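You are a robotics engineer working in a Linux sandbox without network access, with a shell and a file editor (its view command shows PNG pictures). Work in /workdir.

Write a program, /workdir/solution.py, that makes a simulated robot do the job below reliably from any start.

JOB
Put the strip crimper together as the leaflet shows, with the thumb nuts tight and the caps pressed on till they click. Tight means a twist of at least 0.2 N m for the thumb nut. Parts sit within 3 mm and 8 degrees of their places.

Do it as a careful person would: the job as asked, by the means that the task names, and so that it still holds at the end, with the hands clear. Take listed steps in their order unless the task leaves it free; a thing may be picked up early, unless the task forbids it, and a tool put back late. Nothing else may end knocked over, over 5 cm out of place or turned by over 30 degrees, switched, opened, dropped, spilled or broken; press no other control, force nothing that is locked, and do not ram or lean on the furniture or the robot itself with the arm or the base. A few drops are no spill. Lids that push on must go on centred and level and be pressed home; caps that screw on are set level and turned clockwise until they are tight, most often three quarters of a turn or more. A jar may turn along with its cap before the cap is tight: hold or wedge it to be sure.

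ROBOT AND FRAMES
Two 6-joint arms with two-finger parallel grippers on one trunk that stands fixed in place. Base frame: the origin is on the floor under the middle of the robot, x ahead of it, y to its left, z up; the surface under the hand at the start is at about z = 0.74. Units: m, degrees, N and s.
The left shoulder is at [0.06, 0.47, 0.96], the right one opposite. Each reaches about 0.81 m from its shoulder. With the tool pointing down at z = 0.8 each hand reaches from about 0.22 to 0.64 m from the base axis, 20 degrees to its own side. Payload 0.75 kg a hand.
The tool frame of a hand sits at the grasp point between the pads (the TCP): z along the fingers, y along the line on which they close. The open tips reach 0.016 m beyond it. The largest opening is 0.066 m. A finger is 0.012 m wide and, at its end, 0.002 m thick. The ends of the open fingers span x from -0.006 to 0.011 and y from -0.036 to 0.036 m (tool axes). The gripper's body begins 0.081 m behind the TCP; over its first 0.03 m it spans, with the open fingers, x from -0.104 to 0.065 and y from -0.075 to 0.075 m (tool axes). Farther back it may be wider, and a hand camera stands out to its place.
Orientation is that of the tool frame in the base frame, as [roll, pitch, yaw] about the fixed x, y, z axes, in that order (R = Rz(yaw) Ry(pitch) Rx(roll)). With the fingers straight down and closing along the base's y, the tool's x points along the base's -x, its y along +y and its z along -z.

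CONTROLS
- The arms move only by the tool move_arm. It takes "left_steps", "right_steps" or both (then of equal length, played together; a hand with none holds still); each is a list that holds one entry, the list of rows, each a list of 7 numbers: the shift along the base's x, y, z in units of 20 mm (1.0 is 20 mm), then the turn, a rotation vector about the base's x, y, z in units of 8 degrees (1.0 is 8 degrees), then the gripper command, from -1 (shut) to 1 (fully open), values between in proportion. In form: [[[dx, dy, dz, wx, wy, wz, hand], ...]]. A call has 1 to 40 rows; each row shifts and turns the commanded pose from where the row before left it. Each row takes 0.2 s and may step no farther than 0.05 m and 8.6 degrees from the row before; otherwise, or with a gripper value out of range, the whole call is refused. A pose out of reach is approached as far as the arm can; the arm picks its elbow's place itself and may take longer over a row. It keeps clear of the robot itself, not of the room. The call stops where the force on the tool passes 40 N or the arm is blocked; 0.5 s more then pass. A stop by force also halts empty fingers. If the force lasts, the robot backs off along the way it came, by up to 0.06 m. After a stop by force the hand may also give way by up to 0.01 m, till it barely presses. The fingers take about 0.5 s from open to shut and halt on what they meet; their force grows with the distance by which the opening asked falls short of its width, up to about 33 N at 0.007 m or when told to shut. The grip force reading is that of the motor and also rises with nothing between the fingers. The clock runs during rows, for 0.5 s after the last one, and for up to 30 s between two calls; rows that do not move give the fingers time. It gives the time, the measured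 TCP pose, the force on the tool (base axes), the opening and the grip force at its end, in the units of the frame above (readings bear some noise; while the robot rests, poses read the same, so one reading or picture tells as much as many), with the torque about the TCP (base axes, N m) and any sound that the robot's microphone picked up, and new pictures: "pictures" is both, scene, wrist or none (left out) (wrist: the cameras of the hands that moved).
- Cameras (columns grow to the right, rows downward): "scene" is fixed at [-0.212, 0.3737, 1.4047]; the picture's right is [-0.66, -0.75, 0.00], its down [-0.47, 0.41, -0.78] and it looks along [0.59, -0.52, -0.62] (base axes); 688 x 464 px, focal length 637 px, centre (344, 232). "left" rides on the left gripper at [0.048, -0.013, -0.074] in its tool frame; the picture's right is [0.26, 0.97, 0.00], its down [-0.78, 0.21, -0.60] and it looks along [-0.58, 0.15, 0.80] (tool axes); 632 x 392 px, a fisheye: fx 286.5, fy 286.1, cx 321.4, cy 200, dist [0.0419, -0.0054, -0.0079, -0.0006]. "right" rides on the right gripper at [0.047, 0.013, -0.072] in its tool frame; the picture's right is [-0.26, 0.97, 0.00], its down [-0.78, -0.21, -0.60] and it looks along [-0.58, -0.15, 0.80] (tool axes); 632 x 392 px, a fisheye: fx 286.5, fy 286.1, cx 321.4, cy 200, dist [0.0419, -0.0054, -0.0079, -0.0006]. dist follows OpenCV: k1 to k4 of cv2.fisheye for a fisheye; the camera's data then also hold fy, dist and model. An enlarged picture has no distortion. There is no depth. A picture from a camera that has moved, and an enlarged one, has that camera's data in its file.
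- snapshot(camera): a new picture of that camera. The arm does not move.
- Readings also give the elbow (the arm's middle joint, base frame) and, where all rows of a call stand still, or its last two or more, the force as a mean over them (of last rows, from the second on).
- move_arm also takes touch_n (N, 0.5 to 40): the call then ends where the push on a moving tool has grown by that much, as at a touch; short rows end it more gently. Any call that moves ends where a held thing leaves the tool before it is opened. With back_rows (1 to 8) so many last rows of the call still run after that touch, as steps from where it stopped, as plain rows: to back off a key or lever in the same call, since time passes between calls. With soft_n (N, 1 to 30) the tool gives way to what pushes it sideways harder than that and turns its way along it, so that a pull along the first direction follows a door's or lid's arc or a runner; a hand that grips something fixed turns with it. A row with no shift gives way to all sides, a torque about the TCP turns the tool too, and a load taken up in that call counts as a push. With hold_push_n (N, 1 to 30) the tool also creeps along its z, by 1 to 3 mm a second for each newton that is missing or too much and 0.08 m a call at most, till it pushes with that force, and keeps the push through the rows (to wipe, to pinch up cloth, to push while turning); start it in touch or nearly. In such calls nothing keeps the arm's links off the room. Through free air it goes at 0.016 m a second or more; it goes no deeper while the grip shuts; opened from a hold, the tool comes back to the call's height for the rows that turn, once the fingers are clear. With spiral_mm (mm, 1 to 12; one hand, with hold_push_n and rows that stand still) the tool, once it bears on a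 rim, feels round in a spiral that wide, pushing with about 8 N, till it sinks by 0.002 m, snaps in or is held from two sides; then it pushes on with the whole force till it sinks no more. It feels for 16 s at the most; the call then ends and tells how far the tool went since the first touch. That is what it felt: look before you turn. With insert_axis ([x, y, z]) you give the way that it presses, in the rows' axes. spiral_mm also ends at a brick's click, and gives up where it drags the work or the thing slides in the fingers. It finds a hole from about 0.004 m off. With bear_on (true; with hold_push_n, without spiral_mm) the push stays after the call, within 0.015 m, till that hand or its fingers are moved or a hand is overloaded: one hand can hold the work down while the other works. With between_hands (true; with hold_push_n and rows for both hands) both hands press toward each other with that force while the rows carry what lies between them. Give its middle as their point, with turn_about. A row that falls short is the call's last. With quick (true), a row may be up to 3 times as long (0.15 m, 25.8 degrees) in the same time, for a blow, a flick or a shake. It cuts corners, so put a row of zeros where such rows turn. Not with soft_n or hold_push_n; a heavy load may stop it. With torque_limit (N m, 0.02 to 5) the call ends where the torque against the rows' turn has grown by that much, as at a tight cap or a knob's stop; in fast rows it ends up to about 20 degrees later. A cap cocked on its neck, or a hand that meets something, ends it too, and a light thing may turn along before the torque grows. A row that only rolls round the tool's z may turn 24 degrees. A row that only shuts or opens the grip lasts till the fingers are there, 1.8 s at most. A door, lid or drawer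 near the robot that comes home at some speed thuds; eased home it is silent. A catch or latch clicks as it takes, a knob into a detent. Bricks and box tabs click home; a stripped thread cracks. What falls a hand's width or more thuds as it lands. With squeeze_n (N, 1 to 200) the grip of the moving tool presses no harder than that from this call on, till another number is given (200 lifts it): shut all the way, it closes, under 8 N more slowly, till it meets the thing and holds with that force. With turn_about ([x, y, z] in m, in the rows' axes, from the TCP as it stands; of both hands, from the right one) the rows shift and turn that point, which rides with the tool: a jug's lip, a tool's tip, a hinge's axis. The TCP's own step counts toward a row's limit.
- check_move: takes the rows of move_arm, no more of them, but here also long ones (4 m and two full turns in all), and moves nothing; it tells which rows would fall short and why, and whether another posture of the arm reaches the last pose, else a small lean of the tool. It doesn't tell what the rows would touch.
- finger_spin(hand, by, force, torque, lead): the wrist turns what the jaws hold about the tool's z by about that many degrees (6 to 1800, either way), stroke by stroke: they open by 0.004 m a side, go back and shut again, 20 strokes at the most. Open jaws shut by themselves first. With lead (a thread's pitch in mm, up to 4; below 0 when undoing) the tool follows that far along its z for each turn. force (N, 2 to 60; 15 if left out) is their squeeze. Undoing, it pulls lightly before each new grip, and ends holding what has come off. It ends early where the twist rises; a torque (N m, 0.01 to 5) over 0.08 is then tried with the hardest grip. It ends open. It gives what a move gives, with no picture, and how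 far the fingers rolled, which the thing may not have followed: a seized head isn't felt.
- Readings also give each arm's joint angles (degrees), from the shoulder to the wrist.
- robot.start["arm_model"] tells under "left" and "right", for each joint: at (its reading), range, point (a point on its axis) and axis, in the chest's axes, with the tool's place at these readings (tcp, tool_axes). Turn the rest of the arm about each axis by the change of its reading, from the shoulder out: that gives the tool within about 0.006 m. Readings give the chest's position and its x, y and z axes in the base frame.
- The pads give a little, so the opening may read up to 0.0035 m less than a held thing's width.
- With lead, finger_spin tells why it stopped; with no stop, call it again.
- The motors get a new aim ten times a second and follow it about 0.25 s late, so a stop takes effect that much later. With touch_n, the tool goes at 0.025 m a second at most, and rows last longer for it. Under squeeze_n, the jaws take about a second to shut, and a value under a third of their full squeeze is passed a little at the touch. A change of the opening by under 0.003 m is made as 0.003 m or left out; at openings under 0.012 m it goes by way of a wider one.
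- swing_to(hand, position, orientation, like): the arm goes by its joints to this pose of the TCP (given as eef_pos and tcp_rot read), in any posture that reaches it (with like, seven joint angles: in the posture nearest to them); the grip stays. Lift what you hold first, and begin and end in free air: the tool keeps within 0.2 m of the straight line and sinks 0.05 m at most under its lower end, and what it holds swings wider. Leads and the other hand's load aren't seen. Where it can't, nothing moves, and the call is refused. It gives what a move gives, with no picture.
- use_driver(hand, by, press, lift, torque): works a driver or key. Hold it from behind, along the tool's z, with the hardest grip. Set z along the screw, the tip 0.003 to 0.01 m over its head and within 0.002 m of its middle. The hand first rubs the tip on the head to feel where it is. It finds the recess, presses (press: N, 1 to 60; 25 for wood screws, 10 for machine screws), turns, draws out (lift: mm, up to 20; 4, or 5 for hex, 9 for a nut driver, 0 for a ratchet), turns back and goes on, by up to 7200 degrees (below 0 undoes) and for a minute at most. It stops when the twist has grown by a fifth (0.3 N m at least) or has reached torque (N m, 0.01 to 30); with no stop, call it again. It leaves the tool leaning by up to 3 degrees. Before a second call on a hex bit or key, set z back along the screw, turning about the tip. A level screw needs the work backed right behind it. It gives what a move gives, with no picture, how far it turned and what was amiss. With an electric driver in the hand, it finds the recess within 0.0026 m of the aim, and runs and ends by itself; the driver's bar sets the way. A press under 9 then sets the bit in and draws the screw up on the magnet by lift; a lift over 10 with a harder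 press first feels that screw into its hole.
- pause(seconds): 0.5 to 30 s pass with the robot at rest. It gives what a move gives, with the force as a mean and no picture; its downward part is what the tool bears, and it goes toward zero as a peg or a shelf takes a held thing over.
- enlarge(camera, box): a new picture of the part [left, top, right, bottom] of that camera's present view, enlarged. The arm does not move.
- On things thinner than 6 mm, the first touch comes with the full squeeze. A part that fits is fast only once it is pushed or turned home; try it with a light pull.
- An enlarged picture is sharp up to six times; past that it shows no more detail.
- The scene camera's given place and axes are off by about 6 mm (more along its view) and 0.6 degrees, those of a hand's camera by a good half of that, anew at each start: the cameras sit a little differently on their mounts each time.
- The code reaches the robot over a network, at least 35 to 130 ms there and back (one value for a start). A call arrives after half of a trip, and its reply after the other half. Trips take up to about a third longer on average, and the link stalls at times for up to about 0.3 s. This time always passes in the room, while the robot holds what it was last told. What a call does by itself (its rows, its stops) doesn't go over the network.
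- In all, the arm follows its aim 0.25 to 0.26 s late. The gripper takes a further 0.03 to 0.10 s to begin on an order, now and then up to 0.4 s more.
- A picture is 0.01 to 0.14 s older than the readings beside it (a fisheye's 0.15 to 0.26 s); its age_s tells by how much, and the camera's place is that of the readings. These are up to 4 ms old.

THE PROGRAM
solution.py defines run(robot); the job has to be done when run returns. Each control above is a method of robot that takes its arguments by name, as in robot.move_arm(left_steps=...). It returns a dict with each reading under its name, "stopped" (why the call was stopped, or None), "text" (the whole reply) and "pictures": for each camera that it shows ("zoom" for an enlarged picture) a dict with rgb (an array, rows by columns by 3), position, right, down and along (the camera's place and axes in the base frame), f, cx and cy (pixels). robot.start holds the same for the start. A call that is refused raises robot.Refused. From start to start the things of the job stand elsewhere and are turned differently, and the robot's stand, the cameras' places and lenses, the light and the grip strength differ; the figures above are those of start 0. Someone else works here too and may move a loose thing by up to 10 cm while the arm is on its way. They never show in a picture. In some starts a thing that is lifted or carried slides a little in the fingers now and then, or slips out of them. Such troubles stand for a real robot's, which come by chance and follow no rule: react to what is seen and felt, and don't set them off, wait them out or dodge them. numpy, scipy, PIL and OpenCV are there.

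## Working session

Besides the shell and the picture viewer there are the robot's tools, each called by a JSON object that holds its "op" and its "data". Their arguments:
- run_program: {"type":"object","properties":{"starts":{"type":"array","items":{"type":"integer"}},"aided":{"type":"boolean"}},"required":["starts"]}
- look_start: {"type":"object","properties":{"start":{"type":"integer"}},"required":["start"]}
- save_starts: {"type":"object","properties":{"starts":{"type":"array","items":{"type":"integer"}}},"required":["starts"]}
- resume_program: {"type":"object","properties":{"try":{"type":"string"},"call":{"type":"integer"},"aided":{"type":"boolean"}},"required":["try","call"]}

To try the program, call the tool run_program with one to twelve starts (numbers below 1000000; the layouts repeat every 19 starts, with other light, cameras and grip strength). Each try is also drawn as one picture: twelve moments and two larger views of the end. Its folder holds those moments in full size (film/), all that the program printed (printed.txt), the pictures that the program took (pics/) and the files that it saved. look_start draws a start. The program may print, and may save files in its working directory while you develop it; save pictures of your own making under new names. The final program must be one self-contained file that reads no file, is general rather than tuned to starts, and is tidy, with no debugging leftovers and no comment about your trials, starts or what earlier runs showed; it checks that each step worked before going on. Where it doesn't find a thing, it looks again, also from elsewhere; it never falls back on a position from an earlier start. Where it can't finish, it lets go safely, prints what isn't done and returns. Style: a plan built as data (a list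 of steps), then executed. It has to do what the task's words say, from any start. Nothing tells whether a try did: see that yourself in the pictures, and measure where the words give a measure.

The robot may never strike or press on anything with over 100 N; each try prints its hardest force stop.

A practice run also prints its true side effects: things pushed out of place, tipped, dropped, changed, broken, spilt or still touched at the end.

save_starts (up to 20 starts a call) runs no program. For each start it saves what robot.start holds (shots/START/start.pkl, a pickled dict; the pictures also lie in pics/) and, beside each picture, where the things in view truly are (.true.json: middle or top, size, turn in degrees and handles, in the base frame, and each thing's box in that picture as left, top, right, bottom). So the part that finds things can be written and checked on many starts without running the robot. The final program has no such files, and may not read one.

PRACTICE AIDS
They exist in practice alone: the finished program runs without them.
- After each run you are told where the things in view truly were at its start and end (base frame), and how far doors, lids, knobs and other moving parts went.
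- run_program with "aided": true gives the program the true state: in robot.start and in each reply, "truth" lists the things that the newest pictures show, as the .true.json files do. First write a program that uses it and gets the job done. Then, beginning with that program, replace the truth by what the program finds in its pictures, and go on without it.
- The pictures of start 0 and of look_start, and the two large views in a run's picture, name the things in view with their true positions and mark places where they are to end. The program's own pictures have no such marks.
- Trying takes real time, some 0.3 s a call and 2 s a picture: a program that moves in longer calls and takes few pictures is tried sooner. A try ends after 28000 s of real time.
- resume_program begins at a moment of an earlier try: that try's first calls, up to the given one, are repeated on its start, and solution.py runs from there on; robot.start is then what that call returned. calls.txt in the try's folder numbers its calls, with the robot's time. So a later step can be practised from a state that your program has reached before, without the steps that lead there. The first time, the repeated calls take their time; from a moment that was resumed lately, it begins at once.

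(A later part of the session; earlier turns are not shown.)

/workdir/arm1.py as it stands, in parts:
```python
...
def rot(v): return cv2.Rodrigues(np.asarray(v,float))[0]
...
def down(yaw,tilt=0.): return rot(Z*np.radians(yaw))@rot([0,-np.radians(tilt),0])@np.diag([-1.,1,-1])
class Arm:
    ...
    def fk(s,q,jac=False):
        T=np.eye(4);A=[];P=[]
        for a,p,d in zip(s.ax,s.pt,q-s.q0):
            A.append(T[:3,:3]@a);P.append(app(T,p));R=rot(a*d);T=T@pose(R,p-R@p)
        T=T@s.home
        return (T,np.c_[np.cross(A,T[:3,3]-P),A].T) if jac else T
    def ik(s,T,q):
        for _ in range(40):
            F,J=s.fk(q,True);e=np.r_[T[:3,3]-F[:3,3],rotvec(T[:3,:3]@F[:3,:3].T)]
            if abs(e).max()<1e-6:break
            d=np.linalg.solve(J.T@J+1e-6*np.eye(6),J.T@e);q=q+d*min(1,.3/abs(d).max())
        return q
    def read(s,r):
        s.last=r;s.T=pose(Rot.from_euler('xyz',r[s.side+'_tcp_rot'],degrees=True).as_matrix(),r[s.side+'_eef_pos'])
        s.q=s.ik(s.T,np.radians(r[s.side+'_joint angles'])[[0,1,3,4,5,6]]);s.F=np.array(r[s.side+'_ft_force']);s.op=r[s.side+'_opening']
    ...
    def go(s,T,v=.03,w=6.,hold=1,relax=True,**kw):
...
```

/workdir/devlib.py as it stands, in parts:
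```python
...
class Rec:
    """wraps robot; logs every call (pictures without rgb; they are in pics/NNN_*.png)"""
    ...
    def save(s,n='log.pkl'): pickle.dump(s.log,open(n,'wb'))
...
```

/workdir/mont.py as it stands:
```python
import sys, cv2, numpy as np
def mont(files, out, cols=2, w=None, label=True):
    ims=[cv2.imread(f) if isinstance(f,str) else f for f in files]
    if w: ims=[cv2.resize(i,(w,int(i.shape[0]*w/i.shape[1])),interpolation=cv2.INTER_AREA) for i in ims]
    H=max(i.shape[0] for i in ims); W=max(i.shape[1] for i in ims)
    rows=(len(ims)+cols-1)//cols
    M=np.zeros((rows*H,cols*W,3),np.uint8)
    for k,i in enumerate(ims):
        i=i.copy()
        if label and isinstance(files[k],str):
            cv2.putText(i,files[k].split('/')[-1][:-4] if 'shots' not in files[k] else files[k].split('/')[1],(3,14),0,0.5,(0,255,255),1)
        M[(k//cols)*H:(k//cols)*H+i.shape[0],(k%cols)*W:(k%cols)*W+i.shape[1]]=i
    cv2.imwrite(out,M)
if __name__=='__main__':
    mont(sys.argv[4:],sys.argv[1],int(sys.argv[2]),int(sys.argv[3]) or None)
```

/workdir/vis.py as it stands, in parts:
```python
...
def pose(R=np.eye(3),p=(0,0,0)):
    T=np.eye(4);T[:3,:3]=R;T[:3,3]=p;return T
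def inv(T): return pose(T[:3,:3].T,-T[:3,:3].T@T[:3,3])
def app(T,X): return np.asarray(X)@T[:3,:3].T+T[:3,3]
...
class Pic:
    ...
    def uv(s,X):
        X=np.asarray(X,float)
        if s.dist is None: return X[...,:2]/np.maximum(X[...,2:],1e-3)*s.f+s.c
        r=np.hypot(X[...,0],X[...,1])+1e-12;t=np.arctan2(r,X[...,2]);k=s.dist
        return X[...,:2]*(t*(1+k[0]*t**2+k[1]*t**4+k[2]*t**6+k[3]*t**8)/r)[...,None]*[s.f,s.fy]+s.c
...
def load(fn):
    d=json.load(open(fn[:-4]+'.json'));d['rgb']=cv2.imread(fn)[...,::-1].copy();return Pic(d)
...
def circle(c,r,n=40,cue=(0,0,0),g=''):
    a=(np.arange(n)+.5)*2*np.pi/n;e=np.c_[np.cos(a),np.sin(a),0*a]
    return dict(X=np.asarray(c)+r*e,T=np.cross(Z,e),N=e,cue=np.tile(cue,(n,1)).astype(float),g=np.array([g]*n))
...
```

```bash
cd /workdir; python3 -c "import matplotlib" ; cat > plot.py <<'E'
import numpy as np,cv2
COL=[(255,0,0),(0,0,255),(0,160,0),(0,160,200),(200,0,200),(0,0,0)]
def plot(panels,out,W=1400,H=170):
    ims=[]
    for name,series in panels:
        im=np.full((H,W,3),255,np.uint8);lo=min(np.nanmin(s) for s in series);hi=max(np.nanmax(s) for s in series)+1e-9
        Y=lambda v:int(H-8-(v-lo)/(hi-lo)*(H-16))
        if lo<0<hi:cv2.line(im,(0,Y(0)),(W,Y(0)),(200,200,200))
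        for s,c in zip(series,COL):
            pts=[(int(40+i*(W-50)/(len(s)-1)),Y(v)) for i,v in enumerate(s) if np.isfinite(v)]
            cv2.polylines(im,[np.array(pts)],False,c,1,cv2.LINE_AA)
            for p in pts:cv2.circle(im,p,2,c,-1)
        cv2.putText(im,f'{hi:.2f} {name}',(0,12),0,.45,(0,0,0));cv2.putText(im,f'{lo:.2f}',(0,H-3),0,.45,(0,0,0));im[-1]=0;ims.append(im)
    cv2.imwrite(out,np.vstack(ims))
E
python3 - <<'E'
import pickle,numpy as np
from plot import plot
from scipy.spatial.transform import Rotation as Rot
np.set_printoptions(precision=2,suppress=True,linewidth=200,sign=' ',floatmode='fixed')
h=pickle.load(open('runs/006_start0/hist.pkl','rb'))
D=np.degrees
off=np.array([D(r['us'][-1]-r['got']) for r in h]);mv=np.array([np.clip(D(r['got']-r['q_from']),-.5,.5) for r in h])
plot([(f'j{i+1} u-got / moved',[off[:,i],mv[:,i]]) for i in range(6)],'tmp/a.png')
L=pickle.load(open('runs/006_start0/log.pkl','rb'))
for l in L[24:28]: print(np.array(l[1]['right_steps'][0])[-1],l[2]['text'].replace('\n',' | ')[-560:-100])
E
```

```text
[ 0.06  0.17 -0.11 -0.02 -0.18 -0.01  1.00] [52.7, 19.8, 0.0, 75.3, -0.2, 86.0, 52.4] | left_elbow: [0.156, 0.345, 1.2219] | right_eef_pos: [0.42, -0.2545, 0.9202] | right_tcp_rot: [179.7, 0.3, -135.8] | right_ft_force: [10.7, 5.9, -0.5] | right_moment: [-0.05, 0.28, -0.01] | right_opening: 0.0659 | right_grasp_force: 0.0 | right_joint angles: [30.7, 16.1, 0.0, 95.8, 0.4, 67.9, -13.7] | right_elbow: [0.1811, -0.3981, 1.2319] | right joints allow a turn about the tool's z of: [180.0, -160.0] | chest 
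[-0.02 -0.00 -0.25 -0.01  0.00  0.00  1.00] 52.7, 19.8, 0.0, 75.3, -0.2, 86.0, 52.4] | left_elbow: [0.156, 0.345, 1.2219] | right_eef_pos: [0.4188, -0.2551, 0.8976] | right_tcp_rot: [179.9, -0.1, -135.8] | right_ft_force: [1.3, -0.3, 2.9] | right_moment: [-0.05, 0.25, -0.02] | right_opening: 0.0659 | right_grasp_force: 0.2 | right_joint angles: [30.9, 17.8, 0.0, 97.9, 0.1, 64.4, -13.5] | right_elbow: [0.187, -0.3939, 1.2269] | right joints allow a turn about the tool's z of: [180.0, -160.0] | chest 
[ 0.31  0.20  0.95  0.16 -0.27 -0.00  1.00] les: [52.7, 19.8, 0.0, 75.3, -0.2, 86.0, 52.4] | left_elbow: [0.156, 0.345, 1.2219] | right_eef_pos: [0.4209, -0.2523, 0.902] | right_tcp_rot: [180.0, 0.2, -135.8] | right_ft_force: [1.1, 0.2, -6.9] | right_moment: [0.2, -0.15, 0.01] | right_opening: 0.0659 | right_grasp_force: 0.1 | right_joint angles: [31.1, 17.8, 0.0, 97.0, 0.1, 65.0, -13.2] | right_elbow: [0.187, -0.393, 1.227] | right joints allow a turn about the tool's z of: [180.0, -160.0] | chest 
[-0.02 -0.04 -0.20 -0.01  0.01  0.00  1.00]  [52.7, 19.8, 0.0, 75.3, -0.2, 86.0, 52.4] | left_elbow: [0.156, 0.345, 1.2219] | right_eef_pos: [0.4207, -0.255, 0.8893] | right_tcp_rot: [180.0, -0.2, -135.7] | right_ft_force: [1.2, 0.4, 4.9] | right_moment: [-0.18, 0.23, 0.01] | right_opening: 0.0659 | right_grasp_force: 0.0 | right_joint angles: [30.8, 18.8, 0.0, 98.0, 0.0, 63.4, -13.5] | right_elbow: [0.1921, -0.3922, 1.2251] | right joints allow a turn about the tool's z of: [190.0, -160.0] | chest Traceback (most recent call last):
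  File "<string>", line 1, in <module>
    import matplotlib
ModuleNotFoundError: No module named 'matplotlib'
```

View /workdir/tmp/a.png

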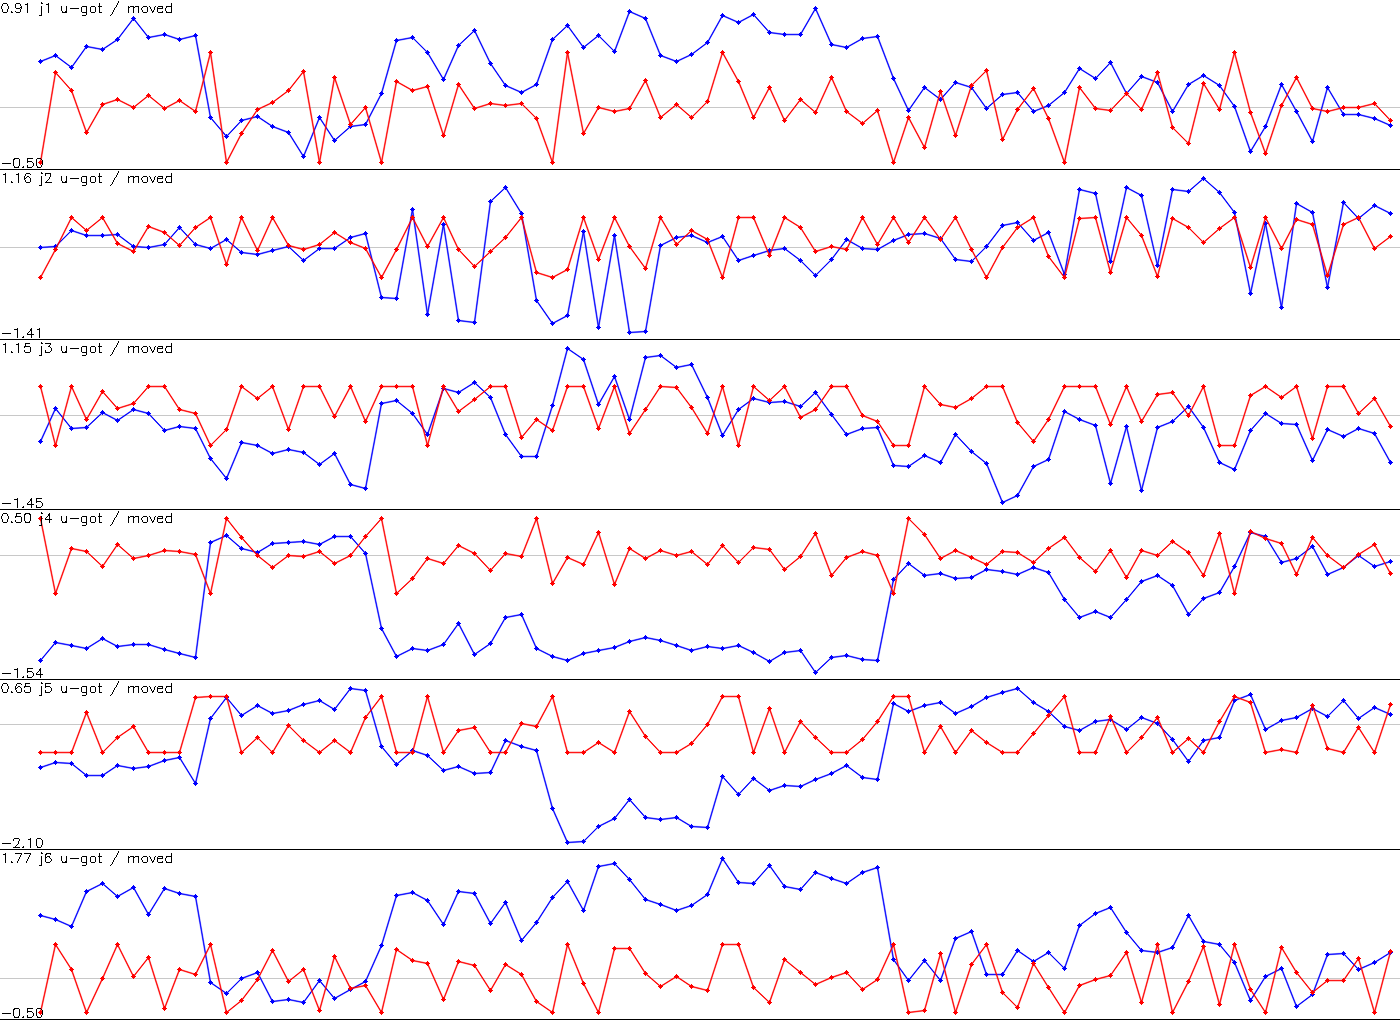

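```bash
cd /workdir; cat > solution.py <<'E'
import sys,os
sys.path.insert(0,'/workdir')
from devlib import Rec,pickle,np
from arm1 import *
np.set_printoptions(precision=2,suppress=True,linewidth=200,sign=' ',floatmode='fixed')
def run(robot):
    robot=Rec(robot)
    try: main(robot)
    finally: robot.save()
def main(robot):
    a=Arm(robot,'right');f=open('out.txt','w')
    a.go(pose(down(30),[.4,-.25,.95]),relax=False);a.go(pose(down(30),[.4,-.25,.92]),relax=False)
    def rows(name,rs,n,**kw):
        P=[];Q=[]
        for i in range(n):
            a.read(robot.move_arm(right_steps=[[[x/20 for x in r]+[0,0,0,1] for r in rs]],**kw) if rs else robot.pause(seconds=.5));P.append(a.T[:3,3]*1e3);Q.append(np.degrees(a.q))
        P=np.array(P);Q=np.array(Q);t=np.arange(n);res=lambda A:A-np.polynomial.polynomial.polyval(t,np.polynomial.polynomial.polyfit(t,A,1)).T
        print(name,'pos sd',res(P).std(0),'q sd',res(Q).std(0),'t',a.last['clock']);print(name,'\n',np.c_[P-P[0],Q-Q[0]],file=f,flush=True)
    rows('zero',[[0,0,0]],12)
    rows('pause',None,8)
    rows('down1',[[0,0,-1]],15)
    rows('down3',[[0,0,-1]]*3,10)
    rows('updown',[[0,0,20]]+[[0,0,-5]]*4,10)
    rows('updownslow',[[0,0,20]]+[[0,0,-1]]*20,8)
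    rows('updownrest',[[0,0,20]]+[[0,0,-5]]*4+[[0,0,0]]*6,8)
    rows('zero10',[[0,0,0]]*10,8)
    rows('touch',[[0,0,20]]+[[0,0,-5]]*4,6,touch_n=10)
E
```

```text
(no output)
```

{"op": "run_program", "data": {"starts": [0]}}

```text
start 0: the program ran to its end; ended at 156 s after 87 calls; force stops 0; side effects: none; picture: runs/007_start0/film.png
truly, at the start (base frame, m): crimper base middle [0.406, -0.259, 0.784], turned 20.0 degrees; steel bush middle [0.455, -0.065, 0.761], turned -90.0 degrees; bronze collar middle [0.305, -0.065, 0.748], turned -90.0 degrees; spacer sleeve middle [0.348, 0.04, 0.761], turned -151.0 degrees; guide roller middle [0.344, 0.198, 0.755], turned 31.0 degrees; bronze collar middle [0.305, -0.445, 0.748], turned -90.0 degrees; spacer sleeve middle [0.305, -0.497, 0.761], turned -90.0 degrees; guide roller middle [0.271, -0.604, 0.759], turned -167.0 degrees; plain fluted roller middle [0.38, -0.055, 0.756], turned -90.0 degrees; driving roller middle [0.372, -0.455, 0.767], turned -90.0 degrees; bridge plate middle [0.46, -0.525, 0.756], turned -90.0 degrees; turning knob middle [0.365, -0.593, 0.754], turned -17.0 degrees; guide cap middle [0.261, 0.039, 0.75], turned -29.0 degrees; guide cap middle [0.313, -0.681, 0.746], turned 174.0 degrees; thumb nut middle [0.291, 0.193, 0.747], turned 144.0 degrees; thumb nut middle [0.401, 0.002, 0.751], turned -63.0 degrees
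truly, at the end (base frame, m): crimper base middle [0.406, -0.259, 0.784], turned 20.0 degrees; steel bush middle [0.455, -0.065, 0.761], turned -90.0 degrees; bronze collar middle [0.305, -0.065, 0.748], turned -90.0 degrees; spacer sleeve middle [0.348, 0.04, 0.761], turned -151.0 degrees; guide roller middle [0.344, 0.198, 0.755], turned 31.0 degrees; bronze collar middle [0.305, -0.445, 0.748], turned -90.0 degrees; spacer sleeve middle [0.305, -0.497, 0.761], turned -90.0 degrees; guide roller middle [0.271, -0.604, 0.759], turned -167.0 degrees; plain fluted roller middle [0.38, -0.055, 0.756], turned -90.0 degrees; driving roller middle [0.372, -0.455, 0.767], turned -90.0 degrees; bridge plate middle [0.46, -0.525, 0.756], turned -90.0 degrees; turning knob middle [0.365, -0.593, 0.754], turned -17.0 degrees; guide cap middle [0.261, 0.039, 0.75], turned -29.0 degrees; guide cap middle [0.313, -0.681, 0.746], turned 174.0 degrees; thumb nut middle [0.291, 0.193, 0.747], turned 144.0 degrees; thumb nut middle [0.401, 0.002, 0.751], turned -63.0 degrees
zero pos sd [ 0.10  0.07  0.05] q sd [ 0.01  0.02  0.03  0.00  0.04  0.01] t 12.5
pause pos sd [ 0.03  0.03  0.03] q sd [ 0.00  0.02  0.02  0.00  0.03  0.00] t 21.2
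down1 pos sd [ 0.42  0.33  0.51] q sd [ 0.01  0.05  0.10  0.01  0.06  0.04] t 33.2
down3 pos sd [ 0.31  0.33  0.53] q sd [ 0.04  0.06  0.10  0.00  0.09  0.06] t 45.1
updown pos sd [ 0.34  0.24  0.48] q sd [ 0.03  0.07  0.10  0.00  0.09  0.03] t 61.1
updownslow pos sd [ 0.31  0.22  0.49] q sd [ 0.02  0.05  0.08  0.00  0.09  0.02] t 99.4
updownrest pos sd [ 0.52  0.39  0.54] q sd [ 0.02  0.10  0.16  0.00  0.13  0.04] t 121.7
zero10 pos sd [ 0.09  0.11  0.07] q sd [ 0.02  0.02  0.04  0.03  0.03  0.04] t 142.5
touch pos sd [ 0.22  0.21  0.42] q sd [ 0.01  0.08  0.06  0.00  0.06  0.01] t 155.6
```

```bash
cd /workdir; cat runs/007_start0/out.txt
```

```text
zero 
 [[ 0.00  0.00  0.00  0.00  0.00  0.00  0.00  0.00  0.00]
 [-0.40  0.10 -0.20  0.04  0.03  0.00  0.01  0.07  0.04]
 [-0.40  0.00 -0.30  0.03  0.02  0.03  0.01  0.05  0.03]
 [-0.50  0.00 -0.40  0.04  0.02  0.06  0.01  0.02  0.03]
 [-0.50  0.00 -0.60  0.04  0.03  0.08  0.01 -0.01  0.03]
 [-0.50  0.00 -0.70  0.04  0.04  0.09  0.01 -0.03  0.03]
 [-0.50 -0.30 -0.70  0.00  0.01  0.13  0.01 -0.04 -0.00]
 [-0.50 -0.30 -0.80  0.00  0.02  0.14  0.01 -0.06 -0.00]
 [-0.50 -0.30 -0.90 -0.00  0.09  0.06  0.01  0.05 -0.01]
 [-0.60 -0.30 -1.00  0.01  0.08  0.09  0.01  0.03  0.00]
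 [-0.60 -0.40 -1.10 -0.01  0.08  0.12  0.01  0.01 -0.01]
 [-0.60 -0.40 -1.20 -0.01  0.09  0.13  0.01 -0.01 -0.01]]
pause 
 [[ 0.00  0.00  0.00  0.00  0.00  0.00  0.00  0.00  0.00]
 [-0.10  0.00 -0.10  0.01 -0.01  0.03  0.00 -0.02  0.01]
 [-0.10  0.00 -0.20  0.01  0.00  0.04 -0.00 -0.04  0.01]
 [-0.10 -0.10 -0.30 -0.00 -0.00  0.06 -0.00 -0.06 -0.00]
 [-0.10 -0.10 -0.40 -0.00  0.01  0.07 -0.00 -0.08 -0.00]
 [-0.10 -0.10 -0.50 -0.01  0.07 -0.00  0.01  0.03 -0.01]
 [-0.20 -0.10 -0.70  0.00  0.07  0.04  0.01 -0.01 -0.00]
 [-0.20 -0.10 -0.80  0.00  0.08  0.05  0.01 -0.03 -0.00]]
down1 
 [[  0.00   0.00   0.00   0.00   0.00   0.00   0.00   0.00   0.00]
 [  0.00   0.00  -1.10  -0.00   0.14   0.02   0.01  -0.06  -0.00]
 [  0.60   0.30  -1.40  -0.01   0.22  -0.03  -0.00  -0.19  -0.01]
 [  0.60   0.50  -2.50   0.01   0.32   0.05   0.00  -0.37   0.11]
 [  1.20   1.20  -3.80   0.05   0.51   0.03  -0.01  -0.65   0.16]
 [  1.20   1.20  -3.90   0.05   0.52   0.04  -0.01  -0.66   0.16]
 [  2.00   1.40  -3.90   0.02   0.53   0.02  -0.02  -0.86   0.13]
 [  2.40   2.00  -4.80   0.06   0.66   0.03  -0.03  -1.08   0.18]
 [  2.40   2.00  -5.30   0.06   0.64   0.16  -0.03  -1.30   0.18]
 [  2.40   1.90  -5.80   0.05   0.73   0.14  -0.03  -1.26   0.17]
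 [  2.70   2.30  -6.80   0.07   0.88   0.11  -0.03  -1.39   0.19]
 [  2.70   2.30  -7.30   0.08   0.86   0.25  -0.03  -1.61   0.20]
 [  2.50   2.20  -9.10   0.08   1.03   0.38  -0.03  -1.81   0.20]
 [  2.40   2.10  -9.60   0.07   1.04   0.46  -0.03  -1.90   0.19]
 [  2.30   2.00 -11.10   0.07   1.14   0.64  -0.03  -2.17   0.19]]
down3 
 [[  0.00   0.00   0.00   0.00   0.00   0.00   0.00   0.00   0.00]
 [ -0.90   0.00  -4.20   0.07   0.28   0.47   0.01  -0.65   0.17]
 [  0.00   0.70  -6.90   0.08   0.70   0.42   0.00  -1.01   0.18]
 [ -0.20   0.70  -9.10   0.09   0.86   0.65   0.00  -1.40   0.20]
 [  0.00   1.10 -12.10   0.13   1.07   0.97  -0.01  -2.14   0.25]
 [ -0.40   0.80 -15.20   0.13   1.26   1.35  -0.01  -2.71   0.25]
 [ -0.40   1.10 -18.50   0.16   1.64   1.48  -0.01  -3.12   0.28]
 [ -0.70   0.40 -22.80   0.10   1.99   1.88  -0.00  -3.77   0.22]
 [ -0.10   0.60 -25.00   0.08   2.23   1.98  -0.01  -4.21   0.20]
 [  0.00   0.60 -27.50   0.07   2.48   2.14  -0.01  -4.63   0.20]]
updown 
 [[ 0.00  0.00  0.00  0.00  0.00  0.00  0.00  0.00  0.00]
 [ 0.20 -0.20  0.40 -0.04 -0.03 -0.04  0.00  0.07 -0.04]
 [ 0.20 -0.30  0.70 -0.05 -0.07 -0.05  0.00  0.12 -0.05]
 [-0.70 -0.50 -0.70 -0.00 -0.07  0.27 -0.00 -0.20 -0.00]
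 [-0.40 -0.30  0.60 -0.00 -0.14  0.08  0.00  0.05 -0.00]
 [ 0.00 -0.60  0.90 -0.07 -0.14  0.02  0.00  0.12 -0.07]
 [-0.40 -1.10  0.90 -0.10 -0.24  0.17 -0.00  0.06 -0.10]
 [ 0.10 -0.70  0.90 -0.09 -0.13  0.01 -0.00  0.12 -0.09]
 [-1.00 -1.00  1.60 -0.04 -0.38  0.23  0.00  0.14 -0.04]
 [-0.30 -0.40  0.50 -0.02 -0.12  0.08 -0.00  0.04 -0.12]]
updownslow 
 [[ 0.00  0.00  0.00  0.00  0.00  0.00  0.00  0.00  0.00]
 [-0.70 -0.40 -0.30  0.00  0.01  0.05  0.01  0.14 -0.01]
 [-0.50 -0.10  0.30  0.03 -0.10  0.10  0.00  0.01  0.03]
 [ 0.20  0.10  1.20 -0.00 -0.08 -0.14  0.00  0.22 -0.01]
 [-0.20  0.00 -0.30  0.02  0.00  0.06 -0.00 -0.07  0.02]
 [-0.70 -0.30  0.10  0.02 -0.07  0.09  0.01  0.08  0.01]
 [-0.10  0.40 -0.10  0.05  0.03 -0.03  0.00 -0.00  0.05]
 [-0.30  0.50  0.80  0.08 -0.07 -0.06  0.00  0.14  0.08]]
updownrest 
 [[ 0.00  0.00  0.00  0.00  0.00  0.00  0.00  0.00  0.00]
 [ 0.30  0.20  0.50 -0.00  0.07 -0.22  0.01  0.25 -0.01]
 [-0.10 -0.30 -0.80 -0.03  0.09  0.03  0.01 -0.03 -0.13]
 [-0.30 -0.40  0.60 -0.03 -0.08 -0.01  0.01  0.19 -0.13]
 [ 0.10  0.00 -0.90 -0.01  0.10  0.04 -0.00 -0.14 -0.11]
 [-0.90 -1.00  0.20 -0.05 -0.17  0.23  0.01  0.05 -0.05]
 [-0.10 -0.90 -0.20 -0.10 -0.07  0.16 -0.00 -0.09 -0.10]
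 [ 1.10  0.10  0.40 -0.07  0.12 -0.28  0.00  0.16 -0.07]]
zero10 
 [[ 0.00  0.00  0.00  0.00  0.00  0.00  0.00  0.00  0.00]
 [-0.30 -0.20 -0.50 -0.00  0.05  0.04  0.01  0.01 -0.01]
 [-0.60 -0.40 -0.80 -0.00  0.02  0.15  0.01 -0.07 -0.01]
 [-0.70 -0.50 -1.10 -0.01  0.08  0.12  0.01 -0.00 -0.02]
 [-0.80 -0.70 -1.40 -0.03  0.08  0.19  0.01 -0.07 -0.03]
 [-0.90 -0.80 -1.70 -0.03  0.08  0.25  0.01 -0.13 -0.04]
 [-1.00 -0.90 -1.90 -0.04  0.14  0.21  0.02 -0.05 -0.05]
 [-1.10 -0.70 -2.20  0.04  0.17  0.22 -0.10 -0.09  0.09]]
touch 
 [[ 0.00  0.00  0.00  0.00  0.00  0.00  0.00  0.00  0.00]
 [-0.60 -0.50  0.70 -0.01 -0.19  0.15  0.00  0.05 -0.01]
 [-0.20  0.20 -0.80  0.04  0.07  0.07 -0.00 -0.14 -0.06]
 [-0.10  0.30 -1.10  0.04  0.12  0.06 -0.00 -0.18 -0.06]
 [ 0.10  0.40 -1.20  0.04  0.16  0.01 -0.00 -0.17 -0.06]
 [ 0.40  0.60 -1.10  0.04  0.21 -0.09 -0.00 -0.12 -0.06]]
```

```bash
cd /workdir
cat > solution.py <<'E'
import sys,os
sys.path.insert(0,'/workdir')
from devlib import Rec,pickle,np
from arm1 import *
from vis import Pic
def run(robot):
    robot=Rec(robot)
    try: main(robot)
    finally: robot.save()
def main(robot):
    a=Arm(robot,'right');l=Arm(robot,'left');fish=Pic(robot.start['pictures']['right']);sc=Pic(robot.start['pictures']['scene'])
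    l.go(pose(down(-20),[.33,.4,1.0]),v=.04)
    HC=inv(a.T)@fish.T@pose(rot(np.radians([0,-.22,-.27])),[.00064,.00387,-.0106]);off=np.radians([1.66,.52,-.61,-4.17,.28,-4.02])
    def go(T): a.go(a.fk(a.ik(T,a.q+off)-off),v=.04,w=7,relax=False,hold=0)
    def look(p,r,tag):
        X=app(inv(a.fk(a.q+off)@HC),p);u=fish.uv(X);h=r/np.linalg.norm(X)*290
        robot.tag=(tag,a.fk(a.q+off)@HC,p);robot.enlarge(camera='right',box=[int(u[0]-h),int(u[1]-h),int(u[0]+h),int(u[1]+h)])
    parts=[('collar',[.305,-.445,.748],.022),('sleeve',[.305,-.497,.761],.025),('guide',[.271,-.604,.759],.025),('gcap',[.313,-.681,.746],.02),('rcap',[.36,-.675,.747],.035),('knob',[.365,-.593,.754],.035),('plate',[.46,-.525,.756],.11),('drive',[.372,-.455,.767],.038),('bush',[.455,-.065,.761],.025),('roller',[.38,-.055,.756],.035),('nut',[.401,.002,.751],.022)]
    go(pose(down(0),[.33,-.3,.95]))
    for n,p,r in parts:
        p=np.array(p);az=np.degrees(np.arctan2(p[1]+.47,p[0]-.06))
        if n=='bush':go(pose(down(az),[.42,-.2,.9]))
        for yaw,back,z in [(0,.0,.83),(50,.035,.84)]:
            R=down(az+yaw,8 if n in('bush','nut') else 0);go(pose(R,[*(p[:2]+R[:2,0]*back),z+(.06 if n=='plate' else 0)]));look(p,r,n)
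    for yaw,g in [(-40,1),(50,1),(50,-1),(5,0),(140,0)]:
        a.grip=g;go(pose(down(yaw),[.33,-.12,.9]));a.go(a.T,hold=3);u=sc.uv(app(inv(sc.T),a.T[:3,3]+[0,0,.06]))
        robot.tag=('hand',a.fk(a.q+off),a.op);robot.enlarge(camera='scene',box=[int(u[0]-130),int(u[1]-88),int(u[0]+130),int(u[1]+88)])
E
```

```text
(no output)
```

{"op": "run_program", "data": {"starts": [0]}}

```text
start 0: the program crashed; ended at 34 s after 28 calls; force stops 0; side effects: none; picture: runs/008_start0/film.png
truly, at the start (base frame, m): crimper base middle [0.406, -0.259, 0.784], turned 20.0 degrees; steel bush middle [0.455, -0.065, 0.761], turned -90.0 degrees; bronze collar middle [0.305, -0.065, 0.748], turned -90.0 degrees; spacer sleeve middle [0.348, 0.04, 0.761], turned -151.0 degrees; guide roller middle [0.344, 0.198, 0.755], turned 31.0 degrees; bronze collar middle [0.305, -0.445, 0.748], turned -90.0 degrees; spacer sleeve middle [0.305, -0.497, 0.761], turned -90.0 degrees; guide roller middle [0.271, -0.604, 0.759], turned -167.0 degrees; plain fluted roller middle [0.38, -0.055, 0.756], turned -90.0 degrees; driving roller middle [0.372, -0.455, 0.767], turned -90.0 degrees; bridge plate middle [0.46, -0.525, 0.756], turned -90.0 degrees; turning knob middle [0.365, -0.593, 0.754], turned -17.0 degrees; guide cap middle [0.261, 0.039, 0.75], turned -29.0 degrees; guide cap middle [0.313, -0.681, 0.746], turned 174.0 degrees; thumb nut middle [0.291, 0.193, 0.747], turned 144.0 degrees; thumb nut middle [0.401, 0.002, 0.751], turned -63.0 degrees
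truly, at the end (base frame, m): crimper base middle [0.406, -0.259, 0.784], turned 20.0 degrees; steel bush middle [0.455, -0.065, 0.761], turned -90.0 degrees; bronze collar middle [0.305, -0.065, 0.748], turned -90.0 degrees; spacer sleeve middle [0.348, 0.04, 0.761], turned -151.0 degrees; guide roller middle [0.344, 0.198, 0.755], turned 31.0 degrees; bronze collar middle [0.305, -0.445, 0.748], turned -90.0 degrees; spacer sleeve middle [0.305, -0.497, 0.761], turned -90.0 degrees; guide roller middle [0.271, -0.604, 0.759], turned -167.0 degrees; plain fluted roller middle [0.38, -0.055, 0.756], turned -90.0 degrees; driving roller middle [0.372, -0.455, 0.767], turned -90.0 degrees; bridge plate middle [0.46, -0.525, 0.756], turned -90.0 degrees; turning knob middle [0.365, -0.593, 0.754], turned -17.0 degrees; guide cap middle [0.261, 0.039, 0.75], turned -29.0 degrees; guide cap middle [0.313, -0.681, 0.746], turned 174.0 degrees; thumb nut middle [0.291, 0.193, 0.747], turned 144.0 degrees; thumb nut middle [0.401, 0.002, 0.751], turned -63.0 degrees
Traceback (most recent call last):
  File "solution.py", line 8, in run
    try: main(robot)
         ~~~~^^^^^^^
  File "solution.py", line 24, in main
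    R=down(az+yaw,8 if n in('bush','nut') else 0);go(pose(R,[*(p[:2]+R[:2,0]*back),z+(.06 if n=='plate' else 0)]));look(p,r,n)
                                                                                                                   ~~~~^^^^^^^
  File "solution.py", line 17, in look
    robot.tag=(tag,a.fk(a.q+off)@HC,p);robot.enlarge(camera='right',box=[int(u[0]-h),int(u[1]-h),int(u[0]+h),int(u[1]+h)])
                                       ~~~~~~~~~~~~~^^^^^^^^^^^^^^^^^^^^^^^^^^^^^^^^^^^^^^^^^^^^^^^^^^^^^^^^^^^^^^^^^^^^^^
  File "/workdir/devlib.py", line 15, in g
    t=time.time(); r=f(**kw); d=s._strip(r); d['wall']=time.time()-t; d['tag']=s.tag; s.log.append((n,kw,d)); return r
                     ~^^^^^^
Refused: -72 is not a number from 0 to 392
```

```bash
cd /workdir; python3 mont.py tmp/a.png 4 480 $(ls runs/008_start0/pics/*zoom.png | head -12);python3 mont.py tmp/b.png 4 480 $(ls runs/008_start0/pics/*zoom.png | sed -n 13,22p); python3 mont.py tmp/c.png 3 0 $(ls runs/008_start0/pics/*zoom.png | tail -5)
```

```text
Traceback (most recent call last):
  File "/workdir/mont.py", line 15, in <module>
    mont(sys.argv[4:],sys.argv[1],int(sys.argv[2]),int(sys.argv[3]) or None)
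    ~~~~^^^^^^^^^^^^^^^^^^^^^^^^^^^^^^^^^^^^^^^^^^^^^^^^^^^^^^^^^^^^^^^^^^^^
  File "/workdir/mont.py", line 5, in mont
    H=max(i.shape[0] for i in ims); W=max(i.shape[1] for i in ims)
ValueError: max() iterable argument is empty
```

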